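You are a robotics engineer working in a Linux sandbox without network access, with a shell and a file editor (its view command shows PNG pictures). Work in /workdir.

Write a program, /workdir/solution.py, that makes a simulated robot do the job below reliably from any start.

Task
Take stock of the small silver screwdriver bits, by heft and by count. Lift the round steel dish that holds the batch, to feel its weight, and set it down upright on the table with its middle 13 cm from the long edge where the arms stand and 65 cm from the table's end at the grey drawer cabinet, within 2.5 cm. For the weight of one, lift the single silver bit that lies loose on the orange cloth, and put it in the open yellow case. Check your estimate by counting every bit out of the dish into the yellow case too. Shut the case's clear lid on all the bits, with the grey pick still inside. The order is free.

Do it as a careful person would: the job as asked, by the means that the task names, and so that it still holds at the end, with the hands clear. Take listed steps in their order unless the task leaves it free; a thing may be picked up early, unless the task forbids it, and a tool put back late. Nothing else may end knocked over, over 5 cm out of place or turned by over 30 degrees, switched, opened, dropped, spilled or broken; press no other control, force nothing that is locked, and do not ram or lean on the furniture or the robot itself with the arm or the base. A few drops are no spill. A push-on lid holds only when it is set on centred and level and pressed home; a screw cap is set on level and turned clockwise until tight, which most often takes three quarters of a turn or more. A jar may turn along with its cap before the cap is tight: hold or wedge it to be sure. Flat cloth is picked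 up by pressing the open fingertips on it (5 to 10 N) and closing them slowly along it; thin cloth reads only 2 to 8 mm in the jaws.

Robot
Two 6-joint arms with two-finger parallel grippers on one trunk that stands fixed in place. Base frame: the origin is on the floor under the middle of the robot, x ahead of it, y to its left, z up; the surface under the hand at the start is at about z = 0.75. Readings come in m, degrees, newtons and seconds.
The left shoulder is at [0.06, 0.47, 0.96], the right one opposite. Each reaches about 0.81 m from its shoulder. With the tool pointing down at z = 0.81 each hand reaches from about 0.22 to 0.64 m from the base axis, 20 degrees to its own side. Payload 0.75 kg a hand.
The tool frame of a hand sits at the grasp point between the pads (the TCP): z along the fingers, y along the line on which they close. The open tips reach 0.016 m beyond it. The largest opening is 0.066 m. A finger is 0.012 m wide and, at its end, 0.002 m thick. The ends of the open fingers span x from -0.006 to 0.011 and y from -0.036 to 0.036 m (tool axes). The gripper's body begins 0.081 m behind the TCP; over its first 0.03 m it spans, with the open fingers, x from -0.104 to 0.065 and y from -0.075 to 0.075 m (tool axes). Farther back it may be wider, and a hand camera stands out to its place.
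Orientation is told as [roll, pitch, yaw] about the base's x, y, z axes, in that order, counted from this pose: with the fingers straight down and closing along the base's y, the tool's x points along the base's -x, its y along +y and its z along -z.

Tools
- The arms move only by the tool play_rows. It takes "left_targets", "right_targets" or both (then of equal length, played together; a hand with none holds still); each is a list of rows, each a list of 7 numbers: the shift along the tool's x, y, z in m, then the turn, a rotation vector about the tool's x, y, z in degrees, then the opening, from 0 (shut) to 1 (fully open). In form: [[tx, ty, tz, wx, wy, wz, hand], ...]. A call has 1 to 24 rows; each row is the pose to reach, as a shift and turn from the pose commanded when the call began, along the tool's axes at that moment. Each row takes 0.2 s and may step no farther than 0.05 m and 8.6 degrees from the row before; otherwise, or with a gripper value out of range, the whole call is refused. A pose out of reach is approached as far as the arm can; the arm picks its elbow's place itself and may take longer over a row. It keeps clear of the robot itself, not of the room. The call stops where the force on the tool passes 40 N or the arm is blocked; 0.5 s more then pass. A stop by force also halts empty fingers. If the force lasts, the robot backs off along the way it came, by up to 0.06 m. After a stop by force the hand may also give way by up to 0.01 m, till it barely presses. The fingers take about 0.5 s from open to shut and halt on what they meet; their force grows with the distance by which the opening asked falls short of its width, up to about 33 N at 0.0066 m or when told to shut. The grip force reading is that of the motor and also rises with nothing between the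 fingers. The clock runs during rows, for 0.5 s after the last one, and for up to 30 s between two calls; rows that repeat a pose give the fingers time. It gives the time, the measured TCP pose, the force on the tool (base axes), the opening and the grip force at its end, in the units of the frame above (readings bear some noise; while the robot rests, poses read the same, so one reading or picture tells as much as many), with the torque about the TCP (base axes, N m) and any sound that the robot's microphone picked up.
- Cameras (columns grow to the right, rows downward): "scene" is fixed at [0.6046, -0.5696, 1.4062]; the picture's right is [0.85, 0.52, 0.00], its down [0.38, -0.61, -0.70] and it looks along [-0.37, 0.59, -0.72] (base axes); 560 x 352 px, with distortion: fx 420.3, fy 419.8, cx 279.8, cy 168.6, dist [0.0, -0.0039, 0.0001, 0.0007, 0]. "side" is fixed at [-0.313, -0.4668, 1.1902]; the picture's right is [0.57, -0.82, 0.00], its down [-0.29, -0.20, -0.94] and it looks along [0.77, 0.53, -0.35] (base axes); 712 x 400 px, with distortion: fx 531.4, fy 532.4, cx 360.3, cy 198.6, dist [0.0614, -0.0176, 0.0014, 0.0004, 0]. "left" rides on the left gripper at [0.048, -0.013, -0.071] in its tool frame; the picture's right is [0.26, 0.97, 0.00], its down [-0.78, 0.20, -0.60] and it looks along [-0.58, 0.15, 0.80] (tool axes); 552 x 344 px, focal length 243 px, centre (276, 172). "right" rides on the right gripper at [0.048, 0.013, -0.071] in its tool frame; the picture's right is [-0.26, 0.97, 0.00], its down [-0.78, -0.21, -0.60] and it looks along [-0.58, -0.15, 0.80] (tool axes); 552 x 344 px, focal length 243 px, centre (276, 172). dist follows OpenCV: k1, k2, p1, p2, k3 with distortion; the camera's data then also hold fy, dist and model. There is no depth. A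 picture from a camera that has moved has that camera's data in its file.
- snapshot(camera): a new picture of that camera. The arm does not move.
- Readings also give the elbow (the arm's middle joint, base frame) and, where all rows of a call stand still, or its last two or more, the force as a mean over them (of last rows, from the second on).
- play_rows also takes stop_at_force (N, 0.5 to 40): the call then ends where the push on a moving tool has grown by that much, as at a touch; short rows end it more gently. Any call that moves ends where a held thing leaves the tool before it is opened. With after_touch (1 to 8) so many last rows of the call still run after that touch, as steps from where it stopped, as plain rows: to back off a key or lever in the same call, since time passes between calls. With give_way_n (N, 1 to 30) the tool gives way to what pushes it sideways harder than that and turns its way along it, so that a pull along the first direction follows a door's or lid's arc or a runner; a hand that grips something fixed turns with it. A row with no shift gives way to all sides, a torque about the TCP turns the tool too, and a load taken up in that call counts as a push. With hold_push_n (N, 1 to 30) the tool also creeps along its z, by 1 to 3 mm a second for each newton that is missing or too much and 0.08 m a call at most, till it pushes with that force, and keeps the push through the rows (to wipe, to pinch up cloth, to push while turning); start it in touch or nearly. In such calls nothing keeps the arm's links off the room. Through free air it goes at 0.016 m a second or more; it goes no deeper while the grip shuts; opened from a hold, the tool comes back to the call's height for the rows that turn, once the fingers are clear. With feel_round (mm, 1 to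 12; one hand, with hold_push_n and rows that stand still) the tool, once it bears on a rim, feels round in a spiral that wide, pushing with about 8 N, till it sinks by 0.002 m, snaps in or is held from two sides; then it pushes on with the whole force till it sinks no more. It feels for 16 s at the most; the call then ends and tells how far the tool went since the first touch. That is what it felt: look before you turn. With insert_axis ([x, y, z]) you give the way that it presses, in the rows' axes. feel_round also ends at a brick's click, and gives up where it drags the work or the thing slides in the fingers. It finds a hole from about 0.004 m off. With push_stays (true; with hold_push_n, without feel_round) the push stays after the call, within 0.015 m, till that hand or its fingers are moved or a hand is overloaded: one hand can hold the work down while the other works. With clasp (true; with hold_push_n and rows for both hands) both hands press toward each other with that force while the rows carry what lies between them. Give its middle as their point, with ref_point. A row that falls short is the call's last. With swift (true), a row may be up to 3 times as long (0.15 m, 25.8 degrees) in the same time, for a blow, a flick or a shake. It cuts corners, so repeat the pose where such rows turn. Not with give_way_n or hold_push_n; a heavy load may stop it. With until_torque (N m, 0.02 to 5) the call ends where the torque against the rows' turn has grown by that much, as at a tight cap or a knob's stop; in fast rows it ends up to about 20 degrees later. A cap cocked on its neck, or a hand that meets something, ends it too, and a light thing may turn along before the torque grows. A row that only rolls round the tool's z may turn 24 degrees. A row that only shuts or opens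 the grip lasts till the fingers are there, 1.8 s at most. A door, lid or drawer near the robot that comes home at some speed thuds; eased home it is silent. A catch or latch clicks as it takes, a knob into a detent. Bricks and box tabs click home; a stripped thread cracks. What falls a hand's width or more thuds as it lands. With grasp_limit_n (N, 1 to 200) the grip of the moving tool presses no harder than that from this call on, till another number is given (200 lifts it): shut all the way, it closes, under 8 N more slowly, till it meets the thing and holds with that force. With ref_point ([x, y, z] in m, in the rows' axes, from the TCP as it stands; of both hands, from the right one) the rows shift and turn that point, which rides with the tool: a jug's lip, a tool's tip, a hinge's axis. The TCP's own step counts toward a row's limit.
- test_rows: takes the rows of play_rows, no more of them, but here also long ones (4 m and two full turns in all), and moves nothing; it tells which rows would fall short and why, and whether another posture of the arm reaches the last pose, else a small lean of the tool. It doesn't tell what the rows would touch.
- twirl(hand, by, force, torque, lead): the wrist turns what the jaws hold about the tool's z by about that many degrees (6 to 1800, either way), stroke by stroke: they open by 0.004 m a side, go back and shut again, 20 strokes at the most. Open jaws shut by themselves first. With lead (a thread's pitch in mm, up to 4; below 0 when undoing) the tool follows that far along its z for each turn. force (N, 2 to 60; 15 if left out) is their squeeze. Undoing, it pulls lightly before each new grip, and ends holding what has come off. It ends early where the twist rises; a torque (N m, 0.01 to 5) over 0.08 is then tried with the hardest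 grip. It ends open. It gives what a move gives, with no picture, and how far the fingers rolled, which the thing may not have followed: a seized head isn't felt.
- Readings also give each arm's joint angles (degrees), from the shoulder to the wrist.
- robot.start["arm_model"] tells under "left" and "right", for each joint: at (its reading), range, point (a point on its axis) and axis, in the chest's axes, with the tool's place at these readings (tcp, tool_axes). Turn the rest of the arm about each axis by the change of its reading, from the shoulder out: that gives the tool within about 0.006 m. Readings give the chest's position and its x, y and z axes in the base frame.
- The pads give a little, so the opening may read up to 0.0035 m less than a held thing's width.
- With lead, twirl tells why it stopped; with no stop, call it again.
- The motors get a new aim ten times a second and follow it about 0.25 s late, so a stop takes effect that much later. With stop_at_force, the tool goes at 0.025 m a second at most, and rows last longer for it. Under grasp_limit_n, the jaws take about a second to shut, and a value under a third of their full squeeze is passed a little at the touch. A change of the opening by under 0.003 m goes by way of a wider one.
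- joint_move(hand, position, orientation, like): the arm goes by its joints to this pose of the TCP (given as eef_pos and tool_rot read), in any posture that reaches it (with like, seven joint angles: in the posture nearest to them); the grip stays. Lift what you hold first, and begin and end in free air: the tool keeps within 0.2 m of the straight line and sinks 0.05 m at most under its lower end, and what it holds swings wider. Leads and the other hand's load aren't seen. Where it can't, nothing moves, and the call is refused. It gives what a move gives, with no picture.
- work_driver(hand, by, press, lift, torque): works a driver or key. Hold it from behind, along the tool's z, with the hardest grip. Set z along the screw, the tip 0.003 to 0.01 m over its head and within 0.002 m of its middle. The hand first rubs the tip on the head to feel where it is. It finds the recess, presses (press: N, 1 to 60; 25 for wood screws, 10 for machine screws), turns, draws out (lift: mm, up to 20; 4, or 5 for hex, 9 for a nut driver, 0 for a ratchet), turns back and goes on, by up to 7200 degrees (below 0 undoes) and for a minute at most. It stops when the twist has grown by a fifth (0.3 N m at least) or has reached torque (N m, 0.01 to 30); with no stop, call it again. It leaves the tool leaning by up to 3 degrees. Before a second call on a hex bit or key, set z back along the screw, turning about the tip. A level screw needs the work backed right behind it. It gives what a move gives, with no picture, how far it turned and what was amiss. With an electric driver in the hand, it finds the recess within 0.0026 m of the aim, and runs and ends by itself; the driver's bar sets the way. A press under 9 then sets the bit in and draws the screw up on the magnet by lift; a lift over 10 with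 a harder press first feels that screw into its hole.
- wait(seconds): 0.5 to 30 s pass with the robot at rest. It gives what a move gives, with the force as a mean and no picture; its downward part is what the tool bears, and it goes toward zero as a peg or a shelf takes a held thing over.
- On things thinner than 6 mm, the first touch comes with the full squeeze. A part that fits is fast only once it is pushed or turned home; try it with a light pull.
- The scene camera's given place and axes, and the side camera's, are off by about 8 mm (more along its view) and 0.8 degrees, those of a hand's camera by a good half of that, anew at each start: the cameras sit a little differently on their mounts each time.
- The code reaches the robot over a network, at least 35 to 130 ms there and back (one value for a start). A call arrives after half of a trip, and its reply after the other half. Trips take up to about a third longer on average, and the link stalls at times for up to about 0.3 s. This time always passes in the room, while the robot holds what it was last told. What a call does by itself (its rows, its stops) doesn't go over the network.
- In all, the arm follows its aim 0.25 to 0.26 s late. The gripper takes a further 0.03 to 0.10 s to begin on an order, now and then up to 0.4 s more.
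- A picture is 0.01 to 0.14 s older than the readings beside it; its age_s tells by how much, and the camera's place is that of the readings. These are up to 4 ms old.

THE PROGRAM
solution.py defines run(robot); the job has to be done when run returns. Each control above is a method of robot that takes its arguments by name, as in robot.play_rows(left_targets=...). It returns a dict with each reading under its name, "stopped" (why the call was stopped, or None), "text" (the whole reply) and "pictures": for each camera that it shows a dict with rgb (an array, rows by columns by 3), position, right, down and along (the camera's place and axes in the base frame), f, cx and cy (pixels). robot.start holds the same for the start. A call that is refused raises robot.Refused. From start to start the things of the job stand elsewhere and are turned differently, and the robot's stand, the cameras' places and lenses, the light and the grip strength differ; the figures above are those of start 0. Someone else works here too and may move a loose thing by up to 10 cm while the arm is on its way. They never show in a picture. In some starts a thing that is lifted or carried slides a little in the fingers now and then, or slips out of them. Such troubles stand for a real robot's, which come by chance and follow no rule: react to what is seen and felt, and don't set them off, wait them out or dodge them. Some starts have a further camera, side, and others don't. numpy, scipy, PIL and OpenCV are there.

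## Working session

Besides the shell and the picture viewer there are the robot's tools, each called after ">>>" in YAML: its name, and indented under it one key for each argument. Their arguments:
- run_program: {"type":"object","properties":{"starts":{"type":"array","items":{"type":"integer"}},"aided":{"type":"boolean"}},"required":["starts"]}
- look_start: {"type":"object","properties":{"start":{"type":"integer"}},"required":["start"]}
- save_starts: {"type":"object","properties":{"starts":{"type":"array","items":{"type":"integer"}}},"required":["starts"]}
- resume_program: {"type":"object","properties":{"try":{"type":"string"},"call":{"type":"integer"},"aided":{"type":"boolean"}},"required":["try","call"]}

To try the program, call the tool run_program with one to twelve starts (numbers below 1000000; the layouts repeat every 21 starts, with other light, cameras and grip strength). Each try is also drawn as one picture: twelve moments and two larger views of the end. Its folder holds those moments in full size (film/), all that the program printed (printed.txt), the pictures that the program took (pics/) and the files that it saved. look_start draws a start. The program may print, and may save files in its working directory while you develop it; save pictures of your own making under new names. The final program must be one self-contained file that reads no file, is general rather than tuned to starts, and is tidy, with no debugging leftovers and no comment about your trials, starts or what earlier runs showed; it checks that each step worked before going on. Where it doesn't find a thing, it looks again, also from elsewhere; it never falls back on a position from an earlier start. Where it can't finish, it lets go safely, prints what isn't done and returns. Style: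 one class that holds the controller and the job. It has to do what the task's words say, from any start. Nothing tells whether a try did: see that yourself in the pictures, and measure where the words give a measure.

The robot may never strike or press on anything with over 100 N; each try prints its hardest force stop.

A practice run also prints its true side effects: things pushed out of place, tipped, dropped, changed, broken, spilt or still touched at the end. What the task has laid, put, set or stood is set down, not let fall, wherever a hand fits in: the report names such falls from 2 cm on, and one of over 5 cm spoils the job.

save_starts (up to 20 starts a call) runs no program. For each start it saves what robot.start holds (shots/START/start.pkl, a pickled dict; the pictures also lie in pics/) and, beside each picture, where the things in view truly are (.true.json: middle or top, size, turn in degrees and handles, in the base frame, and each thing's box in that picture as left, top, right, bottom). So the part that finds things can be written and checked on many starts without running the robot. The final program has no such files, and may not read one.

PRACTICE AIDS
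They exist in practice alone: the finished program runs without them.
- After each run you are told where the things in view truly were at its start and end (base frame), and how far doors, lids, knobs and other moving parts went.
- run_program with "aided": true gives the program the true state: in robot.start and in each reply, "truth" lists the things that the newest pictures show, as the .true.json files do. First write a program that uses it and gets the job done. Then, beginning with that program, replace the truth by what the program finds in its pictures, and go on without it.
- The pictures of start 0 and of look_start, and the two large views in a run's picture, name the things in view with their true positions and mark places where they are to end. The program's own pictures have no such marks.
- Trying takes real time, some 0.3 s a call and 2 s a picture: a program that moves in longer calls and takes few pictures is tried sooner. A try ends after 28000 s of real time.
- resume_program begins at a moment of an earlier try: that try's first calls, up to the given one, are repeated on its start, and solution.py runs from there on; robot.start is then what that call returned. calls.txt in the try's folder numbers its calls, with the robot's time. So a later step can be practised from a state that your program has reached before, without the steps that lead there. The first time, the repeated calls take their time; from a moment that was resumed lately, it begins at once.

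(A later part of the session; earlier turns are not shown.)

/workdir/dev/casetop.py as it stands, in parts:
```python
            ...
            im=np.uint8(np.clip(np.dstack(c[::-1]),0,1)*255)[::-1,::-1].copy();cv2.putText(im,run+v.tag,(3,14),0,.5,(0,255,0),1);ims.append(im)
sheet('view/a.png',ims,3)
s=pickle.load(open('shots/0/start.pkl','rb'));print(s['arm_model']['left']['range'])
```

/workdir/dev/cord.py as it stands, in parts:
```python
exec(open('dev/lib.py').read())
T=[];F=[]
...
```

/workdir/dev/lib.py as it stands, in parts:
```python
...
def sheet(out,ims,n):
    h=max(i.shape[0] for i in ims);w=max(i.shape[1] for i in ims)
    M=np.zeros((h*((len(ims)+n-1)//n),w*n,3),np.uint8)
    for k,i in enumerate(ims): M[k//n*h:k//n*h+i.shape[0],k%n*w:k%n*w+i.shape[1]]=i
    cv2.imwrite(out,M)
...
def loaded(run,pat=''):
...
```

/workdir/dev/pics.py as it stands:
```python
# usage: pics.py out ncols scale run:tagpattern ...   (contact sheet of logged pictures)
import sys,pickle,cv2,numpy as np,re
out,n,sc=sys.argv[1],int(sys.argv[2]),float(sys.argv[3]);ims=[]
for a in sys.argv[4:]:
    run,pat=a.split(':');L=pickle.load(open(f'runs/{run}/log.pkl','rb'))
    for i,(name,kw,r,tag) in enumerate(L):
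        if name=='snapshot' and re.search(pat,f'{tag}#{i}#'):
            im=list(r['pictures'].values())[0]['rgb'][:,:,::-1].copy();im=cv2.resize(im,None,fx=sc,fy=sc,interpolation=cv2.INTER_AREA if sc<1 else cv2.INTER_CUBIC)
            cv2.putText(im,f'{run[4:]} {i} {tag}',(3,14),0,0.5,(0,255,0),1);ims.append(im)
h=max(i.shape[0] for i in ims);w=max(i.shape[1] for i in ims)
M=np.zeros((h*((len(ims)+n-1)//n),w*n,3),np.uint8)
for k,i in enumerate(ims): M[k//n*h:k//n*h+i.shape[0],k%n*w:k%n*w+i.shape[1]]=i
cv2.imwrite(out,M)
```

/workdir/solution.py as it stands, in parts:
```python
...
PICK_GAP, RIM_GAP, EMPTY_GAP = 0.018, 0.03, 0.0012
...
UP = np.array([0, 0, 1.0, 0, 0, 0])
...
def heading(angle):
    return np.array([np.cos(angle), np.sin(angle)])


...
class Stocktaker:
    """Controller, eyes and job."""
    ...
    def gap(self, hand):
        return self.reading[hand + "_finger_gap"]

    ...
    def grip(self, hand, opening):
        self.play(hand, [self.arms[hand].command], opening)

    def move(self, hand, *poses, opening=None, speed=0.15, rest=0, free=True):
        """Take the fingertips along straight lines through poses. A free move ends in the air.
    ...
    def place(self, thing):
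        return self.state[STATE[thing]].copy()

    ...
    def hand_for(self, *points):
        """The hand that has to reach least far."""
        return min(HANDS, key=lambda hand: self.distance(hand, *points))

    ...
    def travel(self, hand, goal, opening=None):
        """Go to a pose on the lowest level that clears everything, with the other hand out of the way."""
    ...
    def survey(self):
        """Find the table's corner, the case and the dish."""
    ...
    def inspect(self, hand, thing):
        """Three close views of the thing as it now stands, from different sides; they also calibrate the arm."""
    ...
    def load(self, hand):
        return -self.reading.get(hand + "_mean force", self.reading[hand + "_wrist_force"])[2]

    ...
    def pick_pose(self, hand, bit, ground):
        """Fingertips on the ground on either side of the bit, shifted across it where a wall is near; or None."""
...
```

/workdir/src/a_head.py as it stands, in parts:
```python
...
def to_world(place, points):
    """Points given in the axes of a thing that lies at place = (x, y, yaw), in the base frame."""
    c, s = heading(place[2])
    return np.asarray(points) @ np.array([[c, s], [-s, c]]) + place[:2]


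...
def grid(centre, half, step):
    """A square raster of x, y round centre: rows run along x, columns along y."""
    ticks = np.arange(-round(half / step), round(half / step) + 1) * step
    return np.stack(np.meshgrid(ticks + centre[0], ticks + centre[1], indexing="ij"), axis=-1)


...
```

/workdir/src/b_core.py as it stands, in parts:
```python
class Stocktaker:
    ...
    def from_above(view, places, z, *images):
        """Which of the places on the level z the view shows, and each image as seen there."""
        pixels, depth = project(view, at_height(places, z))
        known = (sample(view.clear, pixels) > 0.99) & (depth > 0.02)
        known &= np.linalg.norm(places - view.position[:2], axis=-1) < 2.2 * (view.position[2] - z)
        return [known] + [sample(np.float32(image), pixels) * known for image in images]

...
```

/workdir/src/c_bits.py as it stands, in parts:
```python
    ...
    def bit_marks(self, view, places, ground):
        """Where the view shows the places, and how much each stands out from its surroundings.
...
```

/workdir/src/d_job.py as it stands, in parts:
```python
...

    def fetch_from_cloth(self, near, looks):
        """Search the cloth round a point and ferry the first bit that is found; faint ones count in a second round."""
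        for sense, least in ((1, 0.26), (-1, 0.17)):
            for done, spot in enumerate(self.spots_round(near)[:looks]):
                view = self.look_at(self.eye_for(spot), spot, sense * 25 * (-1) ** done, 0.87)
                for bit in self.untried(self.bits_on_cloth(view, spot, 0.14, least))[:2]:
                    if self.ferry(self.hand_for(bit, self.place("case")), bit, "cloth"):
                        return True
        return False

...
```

```bash
cd /workdir && cat > dev/casev.py <<'E'
exec(open('dev/lib.py').read())
# rectified case views of the last count
ims=[]
for run in sys.argv[1:]:
    vs=[(J,v) for J,v in loaded(run,'ferry/inspect')][-3:];J=vs[0][0]
    for J,v in vs:
        if 'case' not in v.found: continue
        pl=to_world(v.found['case'],grid((0,-0.02),0.05,0.0004))
        k,*c=J.from_above(v,pl,0.756,*cv2.split(v.rgb))
        im=np.uint8(np.clip(np.dstack(c[::-1]),0,1)*255)[::-1,::-1].copy();cv2.putText(im,run[4:],(3,14),0,.5,(0,255,0),1);ims.append(im)
    off=grid((0,-0.02),0.05,0.001);k,m=np.sum([J.bit_marks(v,to_world(v.found['case'],off),'case') for _,v in vs if 'case' in v.found],0)
    ims.append(cv2.resize(np.uint8(255*np.dstack([m/np.maximum(k,1)]*3))[::-1,::-1],(251,251),interpolation=cv2.INTER_NEAREST))
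sheet('view/a.png',ims,4)
E
python3 dev/casev.py 010_start0 010_start1 010_start8
```

```text
(no output)
```

View /workdir/view/a.png

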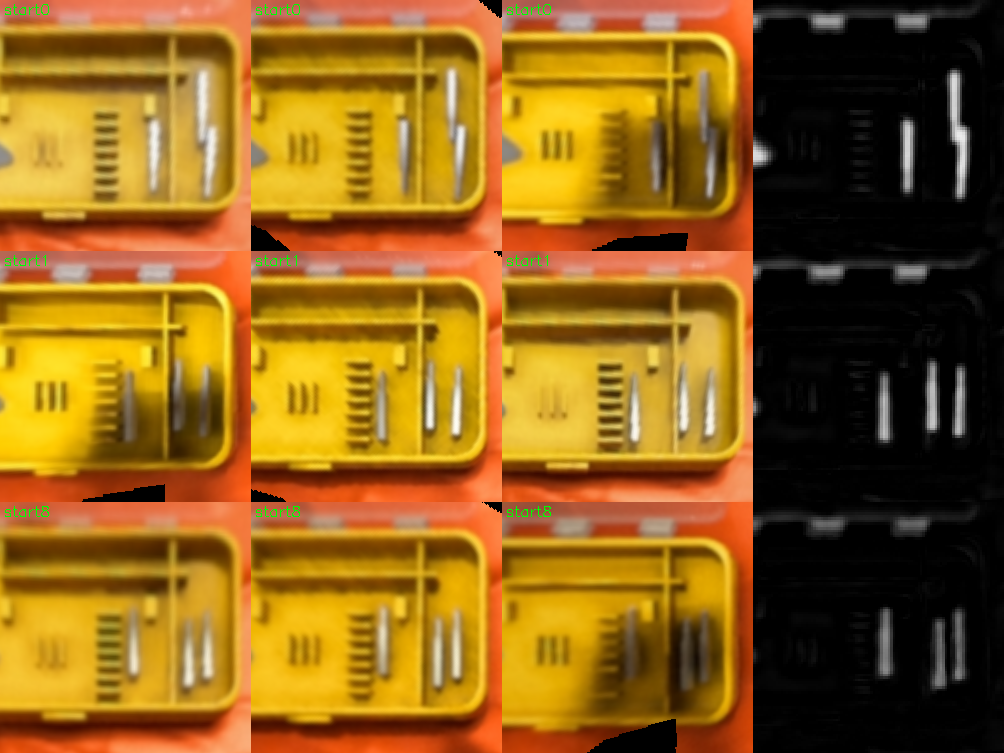

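```bash
cd /workdir && for s in 0 8; do echo == $s; grep -B8 "TAKE False" runs/010_start$s/out.txt | sed 's/count_out\/ferry\/pick//' | cut -c1-200; done; echo; grep -hB1 "TAKE True" runs/010_start*/out.txt | grep touch_down | sed 's/.*pick\///' | cut -c1-140
```

```text
== 0
   BITS count_out [(414.4, -248.6, 60, 0.38), (369.4, -266.6, 75, 0.33)] T [[387.0, -90.0, 756.0], [417.0, -249.0, 766.0], [372.0, -267.0, 766.0]]
75 /line_up/hover/travel r t 124.6 to [414.4, -248.6, 804.0] [60.0, 0.0, 0.0] err [-1.1, 1.3, -0.3] gap 0.0653 Fz 0.5 
76 /line_up/hover r LOOK  dish [381.3, -251.8] T[384.0, -251.0] {'dish': (True, 38, 38, False)} 
   BITS /line_up [(414.3, -248.8, 68, 0.29), (369.3, -266.8, 75, 0.28)] T [[387.0, -90.0, 756.0], [417.0, -249.0, 766.0], [372.0, -267.0, 766.0]]
78 /touch_down r t 128.5 to [414.3, -248.8, 773.0] [68.0, 0.0, 0.0] err [-0.3, 0.2, 0.0] gap 0.0175 Fz 5.3 
79 /touch_down r t 130.1 to [414.3, -248.8, 765.0] [68.0, 0.0, 0.0] err [1.5, -1.1, 0.6] gap 0.0175 Fz 4.1 
80 /touch_down r t 131.6 to [414.3, -248.8, 763.5] [68.0, 0.0, 0.0] err [1.6, -1.2, 1.9] gap 0.0175 Fz 7.7 
81 /touch_down r t 133.0 to [414.3, -248.8, 762.0] [68.0, 0.0, 0.0] err [1.6, -1.0, 3.4] gap 0.0175 Fz 11.5 
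   TAKE False 0.0
== 8
   BITS count_out [(307.3, 242.2, 98, 0.27), (335.3, 275.2, 105, 0.26), (310.3, 204.2, 172, 0.09)] T [[345.0, 65.0, 756.0], [334.0, 275.0, 766.0], [305.0, 241.0, 766.0]]
131 /line_up/hover/travel l t 246.8 to [307.3, 242.2, 804.0] [-82.0, 0.0, 0.0] err [-0.3, -1.4, 1.2] gap 0.0659 Fz 4.0 
132 /line_up/hover l LOOK  case [354.3, 88.2] 0.2 T[349.0, 91.0] dish [319.5, 255.5] T[317.0, 256.0] {'case': (True, 80, 88, False), 'dish': (True, 42, 43, False)} 
   BITS /line_up [(335.5, 277.5, 98, 0.24), (307.5, 243.5, 98, 0.22), (312.5, 204.5, 172, 0.09)] T [[345.0, 65.0, 756.0], [334.0, 275.0, 766.0], [305.0, 241.0, 766.0]]
134 /touch_down l t 250.7 to [307.5, 243.5, 773.0] [-82.0, 0.0, 0.0] err [1.5, -0.2, -0.3] gap 0.018 Fz 6.3 
135 /touch_down l t 252.3 to [307.5, 243.5, 765.0] [-82.0, 0.0, 0.0] err [0.1, 0.7, 0.5] gap 0.018 Fz 7.0 
136 /touch_down l t 253.8 to [307.5, 243.5, 763.5] [-82.0, 0.0, 0.0] err [-0.4, 1.2, 0.9] gap 0.018 Fz 6.8 
137 /touch_down l t 255.2 to [307.5, 243.5, 762.0] [-82.0, 0.0, 0.0] err [-0.1, 1.2, 2.4] gap 0.018 Fz 13.3 
   TAKE False 0.0

touch_down r t 56.2 to [315.0, -28.0, 749.5] [90.0, 0.0, 0.0] err [-0.5, 2.0, 1.0] gap 0.0182 Fz 7.8 
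touch_down r t 157.2 to [369.7, -265.5, 763.5] [75.0, 0.0, 0.0] err [-0.0, 0.8, 2.0] gap 0.0178 Fz 11.9 
touch_down r t 201.5 to [417.7, -244.7, 763.5] [45.0, 0.0, 0.0] err [0.0, -0.7, 1.8] gap 0.0185 Fz 8.3 
touch_down l t 173.9 to [306.0, 67.0, 748.0] [-90.0, 0.0, 0.0] err [1.2, -0.9, 2.1] gap 0.0181 Fz 8.9 
touch_down l t 259.1 to [375.9, 215.3, 765.0] [-90.0, 0.0, 0.0] err [0.4, 1.8, -0.3] gap 0.0178 Fz 9.7 
touch_down l t 304.1 to [349.3, 185.8, 765.0] [-90.0, 0.0, 0.0] err [-0.6, -0.5, -0.0] gap 0.0185 Fz 9.3 
touch_down l t 341.1 to [340.0, 60.0, 751.0] [-90.0, 0.0, 0.0] err [-0.6, -1.4, 2.2] gap 0.0178 Fz 6.2 
touch_down l t 167.0 to [270.0, 119.0, 748.0] [-90.0, 0.0, 0.0] err [0.8, -1.2, 1.9] gap 0.018 Fz 10.6 
touch_down l t 279.2 to [336.0, 276.4, 763.5] [-82.0, 0.0, 0.0] err [-0.9, -0.0, 1.0] gap 0.018 Fz 12.2 
touch_down l t 324.7 to [287.3, 241.3, 763.5] [-82.0, 0.0, 0.0] err [-0.5, -0.2, 1.6] gap 0.018 Fz 9.9 
```

```bash
cd /workdir && cat > dev/exp4.py <<'E'

def run(robot):
    import builtins, collections
    f = open('out.txt', 'w'); P = lambda *a: builtins.print(*a, file=f, flush=True)
    J = Stocktaker(robot); J.survey(); h = J.hand_for(J.place('dish')); J.inspect(h, 'case'); J.inspect(h, 'dish')
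    rng = np.random.default_rng(1); res = collections.defaultdict(list)
    def bits():
        T = robot.snapshot(camera='scene')['truth']; d = np.array([t for t in T if t['name'] == 'steel parts dish'][0]['centre'][:2])
        return d, [np.r_[t['centre'][:2], np.radians(t['yaw'])] for t in T if t['name'] == 'driver bit' and t['centre'][2] > 0.76]
    d0, B = bits(); off = J.place('dish')[:2] - d0; d = d0
    for k in range(48):
        style, press = ('shut', 'staged', 'soft')[k % 3], (0.0005, -0.0025)[k // 3 % 2]
        if not B: break
        b = min(B, key=lambda b: np.linalg.norm(b[:2] - d))
        J.state[30:32] = d + off
        ac = heading(b[2] + np.pi / 2); lat = rng.uniform(0, 0.003) * np.sign(ac @ (d - b[:2]) + rng.normal(0, 0.01))
        pose = J.pick_pose(h, np.r_[b[:2] + off + lat * ac, b[2] + rng.normal(0, 0.12)], 'dish')
        J.travel(h, pose + 0.039 * UP, PICK_GAP); J.move(h, pose + 0.009 * UP, speed=0.06); J.move(h, pose + press * UP, speed=0.025, rest=1, free=False)
        z, F = J.pose(h)[2], -J.load(h)
        if style == 'shut': J.grip(h, 0.0)
        elif style == 'staged':
            for o in (0.012, 0.007, 0.002, 0.0): J.grip(h, o)
        else: J.grip(h, 0.0004)
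        g, gf = J.gap(h), J.reading[h + '_gripper_force']
        J.grip(h, 0.012); J.move(h, pose + 0.039 * UP, speed=0.08)
        d, B = bits(); mv = min(np.linalg.norm(x[:2] - b[:2]) for x in B) if B else 9
        P(k, style, press, 'z %.4f F %.1f lat %.1f gap %.4f gf %.1f moved %.1f' % (z, F, lat * 1e3, g, gf, mv * 1e3))
        res[style, press].append(g > EMPTY_GAP)
    print({k: f'{sum(v)}/{len(v)}' for k, v in res.items()})
E
cat src/*.py dev/exp4.py > solution.py
```

```text
(no output)
```

>>> run_program:
  starts: [0,14]
  aided: true

```text
start 0: the program ran to its end; ended at 522 s after 407 calls; force stops 7, the hardest at 40 N; side effects: none; picture: runs/011_start0/film.png
truly, at the start (base frame, m): steel parts dish middle [0.38, -0.25, 0.771], turned -90.0 degrees; orange work table top [0.69, 0.372, 0.75], turned -90.0 degrees; driver bit middle [0.316, -0.03, 0.752], turned -90.0 degrees; yellow bit case middle [0.399, -0.06, 0.756], turned -90.0 degrees; driver bit middle [0.396, -0.235, 0.766], turned -90.0 degrees; driver bit middle [0.366, -0.265, 0.766], turned -90.0 degrees; bit case lid middle [0.465, -0.06, 0.786], turned to 125.3 degrees (shut 0.0, open 180.0); plastic opening pick middle [0.393, -0.019, 0.755], turned -90.0 degrees; blue parts tray middle [0.62, -0.27, 0.759], turned -87.0 degrees
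truly, at the end (base frame, m): steel parts dish middle [0.377, -0.245, 0.771], turned -91.0 degrees; orange work table top [0.69, 0.372, 0.75], turned -90.0 degrees; driver bit middle [0.316, -0.03, 0.752], turned -90.0 degrees; yellow bit case middle [0.399, -0.06, 0.756], turned -90.0 degrees; driver bit middle [0.397, -0.229, 0.766], turned -91.0 degrees; driver bit middle [0.377, -0.245, 0.766], turned -153.0 degrees; bit case lid middle [0.465, -0.06, 0.786], turned to 125.3 degrees (shut 0.0, open 180.0); plastic opening pick middle [0.393, -0.019, 0.755], turned -90.0 degrees; blue parts tray middle [0.62, -0.27, 0.759], turned -87.0 degrees; dusting brush middle [0.644, -0.47, 0.754], turned -6.0 degrees; dryer heat switch middle [0.599, 0.487, 0.798], slid to -0.0 (shut 0.0, open 0.009); spare hard drive middle [0.78, -0.27, 0.753], turned -82.0 degrees; spare memory module middle [0.78, -0.39, 0.752], turned -102.0 degrees; hair dryer cord middle [0.626, 0.108, 0.756]; hair dryer middle [0.645, 0.531, 0.792], turned -99.0 degrees
truly, parts that move: bit case lid turns from 0 (shut) to 180 (open) degrees: 125.3 at the start, 125.3 to 125.3 on the way, 125.3 at the end; dryer heat switch slides from 0 (shut) to 9 (open) mm: -0 at the start, -0 to -0 on the way, -0 at the end
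{('shut', 0.0005): '8/8', ('staged', 0.0005): '8/8', ('soft', 0.0005): '8/8', ('shut', -0.0025): '8/8', ('staged', -0.0025): '8/8', ('soft', -0.0025): '8/8'}

start 14: the program ran to its end; ended at 472 s after 407 calls; force stops 10, the hardest at 40 N; side effects: none; picture: runs/011_start14/film.png
truly, at the start (base frame, m): steel parts dish middle [0.33, -0.25, 0.771], turned -90.0 degrees; orange work table top [0.64, 0.373, 0.75], turned -90.0 degrees; driver bit middle [0.266, -0.03, 0.752], turned -90.0 degrees; yellow bit case middle [0.349, -0.06, 0.756], turned -90.0 degrees; driver bit middle [0.346, -0.235, 0.766], turned -90.0 degrees; driver bit middle [0.316, -0.265, 0.766], turned -90.0 degrees; bit case lid middle [0.415, -0.06, 0.786], turned to 125.3 degrees (shut 0.0, open 180.0); plastic opening pick middle [0.343, -0.019, 0.755], turned -90.0 degrees; hair dryer cord middle [0.576, 0.108, 0.756]; blue parts tray middle [0.57, -0.27, 0.759], turned -87.0 degrees; dusting brush middle [0.594, -0.469, 0.754], turned -6.0 degrees; spare memory module middle [0.73, -0.39, 0.752], turned -102.0 degrees
truly, at the end (base frame, m): steel parts dish middle [0.333, -0.231, 0.771], turned -87.0 degrees; orange work table top [0.64, 0.373, 0.75], turned -90.0 degrees; driver bit middle [0.266, -0.03, 0.752], turned -90.0 degrees; yellow bit case middle [0.349, -0.06, 0.756], turned -90.0 degrees; driver bit middle [0.349, -0.216, 0.766], turned -86.0 degrees; driver bit middle [0.343, -0.252, 0.766], turned 180.0 degrees; bit case lid middle [0.415, -0.06, 0.786], turned to 125.3 degrees (shut 0.0, open 180.0); plastic opening pick middle [0.343, -0.019, 0.755], turned -90.0 degrees; blue parts tray middle [0.57, -0.27, 0.759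], turned -87.0 degrees; dryer heat switch middle [0.549, 0.487, 0.798], slid to -0.0 (shut 0.0, open 0.009); dryer power switch middle [0.576, 0.483, 0.808], slid to -0.0 (shut 0.0, open 0.009); spare hard drive middle [0.73, -0.27, 0.753], turned -82.0 degrees; hair dryer cord middle [0.576, 0.108, 0.756]; hair dryer middle [0.595, 0.531, 0.792], turned -99.0 degrees
truly, parts that move: bit case lid turns from 0 (shut) to 180 (open) degrees: 125.3 at the start, 125.3 to 125.3 on the way, 125.3 at the end; dryer heat switch slides from 0 (shut) to 9 (open) mm: -0 at the start, -0 to -0 on the way, -0 at the end; dryer power switch slides from 0 (shut) to 9 (open) mm: -0 at the start, -0 to -0 on the way, -0 at the end
{('shut', 0.0005): '8/8', ('staged', 0.0005): '8/8', ('soft', 0.0005): '8/8', ('shut', -0.0025): '8/8', ('staged', -0.0025): '8/8', ('soft', -0.0025): '8/8'}
```

```bash
cd /workdir && for s in 0 14; do awk '{printf "%s %s F%s g%s gf%s m%s | ", $2,$3,$7,$11,$13,$15} NR%4==0{print ""}' runs/011_start$s/out.txt | head -5; grep -n -i "stop" runs/011_start$s/calls.txt | head -3; done; sed -n 1,12p runs/011_start0/printed.txt | cut -c1-200; ls runs/011_start0
```

```text
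shut 0.0005 F12.9 g0.0073 gf0.0 m0.0 | staged 0.0005 F13.2 g0.0036 gf7.9 m2.0 | soft 0.0005 F14.3 g0.0030 gf33.3 m3.2 | shut -0.0025 F18.0 g0.0030 gf32.9 m1.0 | 
staged -0.0025 F18.1 g0.0030 gf32.3 m1.0 | soft -0.0025 F21.2 g0.0030 gf33.7 m2.0 | shut 0.0005 F12.1 g0.0030 gf32.4 m3.2 | staged 0.0005 F13.2 g0.0040 gf8.4 m2.0 | 
soft 0.0005 F13.3 g0.0099 gf0.2 m5.1 | shut -0.0025 F15.6 g0.0102 gf0.0 m1.0 | staged -0.0025 F16.9 g0.0036 gf8.2 m1.4 | soft -0.0025 F16.7 g0.0030 gf33.1 m1.0 | 
shut 0.0005 F11.1 g0.0026 gf32.9 m2.2 | staged 0.0005 F9.6 g0.0030 gf33.3 m2.0 | soft 0.0005 F8.4 g0.0030 gf32.4 m1.0 | shut -0.0025 F19.6 g0.0079 gf0.4 m2.2 | 
staged -0.0025 F18.9 g0.0030 gf33.3 m1.4 | soft -0.0025 F14.7 g0.0033 gf33.6 m0.0 | shut 0.0005 F11.5 g0.0030 gf32.7 m0.0 | staged 0.0005 F13.2 g0.0026 gf33.5 m2.0 | 
shut 0.0005 F11.1 g0.0030 gf33.2 m2.0 | staged 0.0005 F8.8 g0.0030 gf32.7 m2.2 | soft 0.0005 F15.1 g0.0030 gf32.8 m3.0 | shut -0.0025 F22.9 g0.0113 gf0.1 m0.0 | 
staged -0.0025 F19.6 g0.0038 gf8.6 m0.0 | soft -0.0025 F22.8 g0.0030 gf32.8 m1.0 | shut 0.0005 F11.7 g0.0030 gf32.6 m1.4 | staged 0.0005 F12.6 g0.0030 gf33.4 m2.2 | 
soft 0.0005 F10.7 g0.0030 gf32.6 m3.0 | shut -0.0025 F22.5 g0.0070 gf0.1 m2.2 | staged -0.0025 F21.7 g0.0038 gf6.5 m1.0 | soft -0.0025 F17.3 g0.0030 gf32.8 m1.4 | 
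shut 0.0005 F7.5 g0.0030 gf32.6 m2.8 | staged 0.0005 F11.1 g0.0030 gf32.7 m1.0 | soft 0.0005 F12.8 g0.0030 gf33.2 m1.0 | shut -0.0025 F24.8 g0.0030 gf33.0 m2.0 | 
staged -0.0025 F25.0 g0.0038 gf8.6 m4.1 | soft -0.0025 F17.5 g0.0030 gf32.8 m1.4 | shut 0.0005 F10.7 g0.0030 gf32.9 m0.0 | staged 0.0005 F11.6 g0.0030 gf33.3 m1.0 | 
{('shut', 0.0005): '8/8', ('staged', 0.0005): '8/8', ('soft', 0.0005): '8/8', ('shut', -0.0025): '8/8', ('staged', -0.0025): '8/8', ('soft', -0.0025): '8/8'}
calls.txt
film
film.png
out.txt
pics
printed.txt
solution.py
```

```bash
cd /workdir && for s in 1 8; do echo == $s; grep -E "BITS stow|stow.*look_at/travel" runs/010_start$s/out.txt | sed 's/stow_loose_bit\///; s/fetch_from_cloth/ffc/; s/err.*//; s/\], \[3[49]6.*//' | cut -c1-130 | sed -n 4,22p; done; python3 dev/pics.py view/a.png 3 0.8 '010_start1:stow_loose_bit/fetch_from_cloth/look_at#([12].)#' '010_start8:stow_loose_bit/fetch_from_cloth/look_at#(1.|2[0-4])#'
```

```text
== 1
15 inspect/look_at/travel l t 28.1 to [347.7, 93.4, 850.0] [-53.0, 0.0, 0.0] 
17 inspect/look_at/travel l t 31.3 to [399.4, 107.3, 845.0] [-98.0, 0.0, 0.0] 
19 ffc/look_at/travel l t 35.6 to [327.2, 90.9, 870.0] [-26.0, 0.0, 0.0] 
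   BITS ffc [(307.0, 71.0, 90, 0.5)] T [[316.0, 70.0, 752.0
   BITS ffc/f
23 ffc/look_at/travel l t 43.9 to [381.6, 9.5, 870.0] [-83.0, 2.0, -4.0] 
   BITS ffc [] T [[316.0, 70.0, 752.0
25 ffc/look_at/travel l t 48.4 to [433.4, 81.6, 870.0] [-18.0, -0.0, -1.0] 
   BITS ffc [] T [[316.0, 70.0, 752.0
27 ffc/look_at/travel l t 53.1 to [276.1, 129.9, 870.0] [-87.0, 0.0, 0.0] 
   BITS ffc [(307.0, 69.0, 90, 0.33)] T [[316.0, 70.0, 752.0
   BITS ffc/f
31 ffc/look_at/travel l t 60.8 to [322.8, 199.7, 870.0] [-16.0, 0.0, 0.0] 
   BITS ffc [(307.0, 71.0, 90, 0.33)] T [[316.0, 70.0, 752.0
   BITS ffc/f
35 ffc/look_at/travel l t 70.1 to [482.2, 7.7, 870.0] [-75.0, 7.0, -14.0] 
   BITS ffc [] T [[316.0, 70.0, 752.0
37 ffc/look_at/travel l t 74.2 to [373.3, 128.0, 870.0] [-76.0, 0.0, 0.0] 
   BITS ffc [(307.0, 69.0, 90, 0.27), (344.0, 109.0, 98, 0.23)] T [[316.0, 70.0, 752.0
== 8
15 inspect/look_at/travel l t 26.1 to [300.7, 142.7, 850.0] [-54.0, 0.0, 0.0] 
17 inspect/look_at/travel l t 29.4 to [353.5, 156.8, 845.0] [-98.0, 0.0, 0.0] 
19 ffc/look_at/travel l t 33.6 to [327.2, 90.9, 870.0] [-26.0, 0.0, 0.0] 
   BITS ffc [] T [[266.0, 120.0, 752.0
21 ffc/look_at/travel l t 38.0 to [276.1, 129.9, 870.0] [-87.0, 0.0, 0.0] 
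   BITS ffc [(270.0, 121.0, 90, 0.37)] T [[266.0, 120.0, 752.0
   BITS ffc/f
25 ffc/look_at/travel l t 45.8 to [322.8, 199.6, 870.0] [-16.0, 0.0, 0.0] 
   BITS ffc [] T [[266.0, 120.0, 752.0
27 ffc/look_at/travel l t 50.2 to [265.2, 248.4, 870.0] [-78.0, 0.0, 0.0] 
   BITS ffc [] T [[266.0, 120.0, 752.0
29 ffc/look_at/travel l t 54.9 to [433.4, 81.6, 870.0] [-18.0, -0.0, -1.0] 
   BITS ffc [] T [[266.0, 120.0, 752.0
31 ffc/look_at/travel l t 59.0 to [381.6, 9.5, 870.0] [-83.0, 2.0, -4.0] 
   BITS ffc [] T [[266.0, 120.0, 752.0
33 ffc/look_at/travel l t 62.7 to [373.3, 128.0, 870.0] [-76.0, 0.0, 0.0] 
   BITS ffc [] T [[266.0, 120.0, 752.0
35 ffc/look_at/travel l t 66.4 to [223.9, 101.9, 870.0] [-37.0, 0.0, 0.0] 
   BITS ffc [(270.0, 120.0, 90, 0.35)] T [[266.0, 120.0, 752.0
```

```bash
cd /workdir && wc -l src/*.py && cat src/a_head.py
```

```text
  237 src/a_head.py
  471 src/b_core.py
   49 src/c_bits.py
  431 src/d_job.py
 1188 total
"""Take stock of the screwdriver bits: heft the dish and one bit, count all bits into the case, shut it.

The hand cameras do all the finding. Every picture is matched against the outlines of the table, the case and
the dish; a Kalman filter turns these matches into the places of the things and into the errors of each arm's
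readings. Poses are those of the middle of the fingertips: [x, y, z, yaw, roll, pitch], in metres and degrees.
"""
from itertools import combinations, product
from types import SimpleNamespace

import cv2
import numpy as np
from scipy.ndimage import map_coordinates
from scipy.optimize import least_squares
from scipy.spatial.transform import Rotation

# The robot.
HANDS = ("right", "left")
SIDE = {"right": -1.0, "left": 1.0}
JOINTS = [0, 1, 3, 4, 5, 6]
DOWN = np.diag([-1.0, 1.0, -1.0])
TIP = np.array([0.003, 0.0, 0.016])  # middle of the fingertips, tool frame
FULL_GAP = 0.066
FINGER_HULLS = [  # two convex bodies that cover a finger: tool frame, mm, y counted from its pad
    [(9, 0, 16), (-1.4, 0, 16), (-25, 6, -53), (20, 31, -47), (25, 6, -51)],
    [(19, 5, -34), (18, 41, -36), (16, 43, -46), (12, 6, -62), (-18, 52, -72), (-27, 7, -54), (-10, 8, -40)]]
WRIST_TO_TIP = 0.216
PLATE_X, PLATE_Z = 0.185, 0.835  # front edge and top of the plate that bears the arms
PARKED = {hand: np.array([0.29, 0.42 * SIDE[hand], 1.0, 0, 0, 25]) for hand in HANDS}
EASY_STRETCH, STRETCH = 0.55, 0.588  # wrist from shoulder: beyond the first the hand leans, the second is the limit
JOINT_DRAG = np.radians([0.19, 0.0, 0.35, 0.25, 0.22, 0.2])  # how far a joint trails its command
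SHOULDER_LAG = np.radians([[0, 1.7, -0.4, 0, 0.4, 0], [0, -0.5, -0.1, 0, 0.05, 0]])  # rising, sinking

# The things. The case's axes: u towards the hinge, v along it.
TABLE_Z = 0.75
GOAL_ON_TABLE = np.array([0.13, 0.65])
DISH_RADIUS, DISH_RIM_Z, DISH_FLOOR_Z, DISH_FLOOR_RADIUS = 0.075, 0.792, 0.764, 0.055
DISH_SLANT = 25.0
CASE_HALF, CASE_CORNER, CASE_RIM_Z, CASE_FLOOR_Z = np.array([0.036, 0.0653]), 0.011, 0.761, 0.754
CASE_RIBS = [((-0.030, -0.039), (0.030, -0.039)), ((0.0195, -0.035), (0.0195, 0.027))]
CASE_SLOTS = np.array([(-8, -28), (-11, -54), (11, -47.5), (-9, 20), (-11, -47), (11, -55)]) / 1000
HINGE, LID_LENGTH, LID_DEPTH, LID_OPEN = np.array([0.0375, 0.759]), 0.074, 0.012, 125.0  # u, z; m; m; degrees
BIT_LENGTH, BIT_WIDTH, BIT_RASTER = 0.028, 0.004, 0.001
LEVEL = {"cloth": TABLE_Z, "dish": DISH_FLOOR_Z, "case": CASE_FLOOR_Z}

# The work.
PICK_GAP, RIM_GAP, EMPTY_GAP = 0.018, 0.03, 0.0012
RIM_DEPTH, HEFT_LIFT, CARRY_LIFT = 0.02, 0.056, 0.042
TRAVEL_LEVELS = (0.803, 0.835, 0.87, 0.92)
LOOKOUTS = [(0.29, -0.28, 22), (0.34, -0.14, 3), (0.34, 0.05, 3), (0.29, 0.15, 25), (0.29, -0.47, 10),
            (0.25, -0.52, 25), (0.25, -0.3, 30), (0.25, 0.3, 30)]  # x, y, pitch
GOAL_SLACK = 0.009
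UP = np.array([0, 0, 1.0, 0, 0, 0])

# The filter's state: for each arm six joint offsets and the shift and tilt of its base; x, y, yaw of each thing.
STATE = {"right": slice(0, 12), "left": slice(12, 24),
         "table": slice(24, 27), "case": slice(27, 30), "dish": slice(30, 33)}
ARM_SIGMA = np.r_[np.radians([1.0, 0.4, 0.6, 2.6, 2.2, 2.4]), [0.004] * 3, np.radians([0.3] * 3)]
LOOSE = {"case": [0.1, 0.1, 0.7], "dish": [0.1, 0.1, 0.0001]}  # spread of a thing that may have been moved
VIEW_SIGMA = np.r_[[0.0005] * 3, np.radians([0.13] * 3)]  # what is left to each single picture


class GiveUp(Exception):
    """A step cannot be done."""


class Slipped(Exception):
    """What the fingers held has left them."""


def turn(vector):
    """Rotation matrix of a rotation vector in radians."""
    return cv2.Rodrigues(np.array(vector, float))[0]


def turn_of(matrix):
    return Rotation.from_matrix(matrix).as_rotvec()


def tool_axes(pose):
    return Rotation.from_euler("ZXY", pose[3:6], degrees=True).as_matrix() @ DOWN


def heading(angle):
    return np.array([np.cos(angle), np.sin(angle)])


def to_world(place, points):
    """Points given in the axes of a thing that lies at place = (x, y, yaw), in the base frame."""
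    c, s = heading(place[2])
    return np.asarray(points) @ np.array([[c, s], [-s, c]]) + place[:2]


def to_local(place, points):
    c, s = heading(place[2])
    return (np.asarray(points) - place[:2]) @ np.array([[c, -s], [s, c]])


def at_height(points, z):
    points = np.asarray(points, float)
    return np.concatenate([points, np.full(points.shape[:-1] + (1,), z)], axis=-1)


def wrap(angle, period):
    return (angle + period / 2) % period - period / 2


def outline(thing):
    """Points along a thing's outline in its own axes, their outward normals and their height."""
    if thing == "dish":
        normals = heading(np.linspace(0, 2 * np.pi, 90, endpoint=False)).T
        return DISH_RADIUS * normals, normals, DISH_RIM_Z
    if thing == "table":
        run = np.arange(0.02, 1.1, 0.012)[:, None]
        return (np.vstack([run * [0, 1], run[:60] * [1, 0]]),
                np.array([[-1.0, 0]] * len(run) + [[0, -1.0]] * 60), TABLE_Z)
    core = CASE_HALF - CASE_CORNER
    quarter = ([((core[0], v), (1, 0)) for v in np.linspace(0.016, core[1], 11)]
               + [((u, core[1]), (0, 1)) for u in np.linspace(0.002, core[0], 8)]
               + [(core, heading(a)) for a in np.radians([22, 45, 68])])
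    cores, normals = np.vstack([np.array(quarter) * s for s in product((1, -1), repeat=2)]).transpose(1, 0, 2)
    return cores + CASE_CORNER * normals, normals, CASE_RIM_Z


def finger_edges(gap, side):
    """Start, run and outward sense in the picture of the three edges that outline a finger (tool frame)."""
    near, far = np.array([0.009, side * gap / 2, 0.016]), np.array([-0.0014, side * gap / 2, 0.016])
    return [(near, far - near, -side),
            (far, 0.030 * np.array([-0.352, side * 0.094, -1]), -side),
            (near, 0.022 * np.array([0.173, side * 0.521, -1]), side)]


def hand_points(pose, gap):
    """Points on the fingers and on the gripper's body."""
    finger = np.vstack([np.linspace(*ends, 6) for hull in FINGER_HULLS for ends in combinations(hull, 2)]) / 1000
    finger += [0, gap / 2, 0]
    body = list(product(np.linspace(-0.104, 0.065, 6), np.linspace(-0.075, 0.075, 6), [-0.081]))
    return pose[:3] + (np.vstack([finger, finger * [1, -1, 1], body]) - TIP) @ tool_axes(pose).T


def dish_points(centre, lift):
    """Points on the bottom and the rim of the dish, lifted off the table."""
    circle = outline("dish")[1]
    return np.vstack([at_height(centre + radius * circle, z + lift) for radius, z in
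                      ((0.02, TABLE_Z), (0.04, TABLE_Z), (0.06, TABLE_Z), (DISH_RADIUS, DISH_RIM_Z))])


def rim_pose(hand, centre, azimuth, depth, lift=0.0):
    """Fingertips astride the dish's wall on the side of azimuth, that deep below the rim along the wall."""
    outward, downward = depth * heading(np.radians(DISH_SLANT))[::-1]
    return np.r_[centre + heading(np.radians(azimuth)) * (DISH_RADIUS - 0.001 - outward), DISH_RIM_Z - downward + lift,
                 azimuth - 90 * SIDE[hand], -DISH_SLANT * SIDE[hand], 0]


def lid_push(angle):
    """u and z of the shut fingertips that hold the lid at this angle.

    While the lid leans back, the finger's flank bears on its free edge and rises, so as not to shove the case."""
    cos, sin = heading(np.radians(angle))
    face = HINGE + LID_DEPTH * np.array([sin, cos]) + [0.006, 0]
    if angle < 85:
        return face + np.interp(angle, [0, 85], [0.048, 0.064]) * np.array([-cos, sin])
    overlap = np.interp(angle, [85, LID_OPEN], [0.010, 0.043])
    return face + LID_LENGTH * np.array([-cos, sin]) + overlap * np.array([0.173, -1])


def project(camera, points):
    """Pixel and depth of points; camera holds position, axes (right, down, along as columns), f and centre."""
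    local = (points - camera.position) @ camera.axes
    return camera.centre + camera.f * local[..., :2] / np.maximum(local[..., 2:], 1e-3), local[..., 2]


def sample(image, pixels, outside=0.0):
    return map_coordinates(image, [pixels[..., 1], pixels[..., 0]], order=1, cval=outside, output=np.float32)


def find_edges(image, pixels, normals, window):
    """Along each normal, the place of the steepest fall of the image, and that fall over one pixel."""
    steps = np.arange(-window - 1, window + 1.01, 0.5)
    profile = sample(image, pixels[:, None] + steps[:, None] * normals[:, None], np.nan)
    fall = np.nan_to_num(profile[:, :-2] - profile[:, 2:])
    rows, peak = np.arange(len(fall)), fall[:, 1:-1].argmax(1) + 1
    before, best, after = fall[rows, peak - 1], fall[rows, peak], fall[rows, peak + 1]
    offset = steps[peak + 1] + 0.25 * np.clip((before - after) / np.minimum(before - 2 * best + after, -1e-9), -1, 1)
    return pixels + offset[:, None] * normals, best


def picture_normals(camera, points, tangents):
    """Pixels of points on a curve and the unit normals of the curve's image there."""
    pixels = project(camera, points)[0]
    run = project(camera, points + 1e-4 * tangents)[0] - pixels
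    run /= np.linalg.norm(run, axis=1, keepdims=True) + 1e-12
    return pixels, run[:, ::-1] * [1, -1]


def grid(centre, half, step):
    """A square raster of x, y round centre: rows run along x, columns along y."""
    ticks = np.arange(-round(half / step), round(half / step) + 1) * step
    return np.stack(np.meshgrid(ticks + centre[0], ticks + centre[1], indexing="ij"), axis=-1)


def correlate(image, kernel):
    return cv2.filter2D(np.float32(image), -1, np.float32(kernel), borderType=cv2.BORDER_CONSTANT)


def peak_of(score):
    return np.unravel_index(np.argmax(score), score.shape)


def surroundings(image, size=15):
    return cv2.medianBlur(np.uint8(np.clip(255 * image + 0.5, 0, 255)), size) / np.float32(255)


def bars(places, marks, allowed, least):
    """Bit-sized bars in a raster of marks, best first, as (x, y, angle, score)."""
    angles, scores = np.radians(np.arange(0, 180, 7.5)), []
    for angle in angles:
        frame = np.array([0, 0, angle])
        along, across = np.moveaxis(to_local(frame, grid((0, 0), 0.006, BIT_RASTER)), -1, 0)
        kernel = np.exp(-(across / 0.002) ** 2 - (along / 0.0045) ** 4)
        piece = correlate(marks, kernel / kernel.sum())

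        def at(*offsets):
            return [cv2.warpAffine(piece, np.array([[1, 0, -column], [0, 1, -row]]), piece.shape[::-1])
                    for row, column in to_world(frame, offsets) / BIT_RASTER]

        thirds, ends = at((-0.009, 0), (0, 0), (0.009, 0)), at((-0.021, 0), (0.021, 0))
        flanks = at(*product((-0.008, 0, 0.008), (-0.007, 0.007)))
        scores.append((np.min(thirds, 0) + np.mean(thirds, 0)) / 2 - 0.8 * np.maximum(*ends) - np.mean(flanks, 0))
    best, angle = np.max(scores, 0) * allowed, angles[np.argmax(scores, 0)]
    found = []
    while best.max() > least and len(found) < 20:
        peak = peak_of(best)
        found.append(np.r_[places[peak], angle[peak], best[peak]])
        best[(np.abs(to_local(found[-1], places)) < [0.02, 0.006]).all(-1)] = 0
    return found
```

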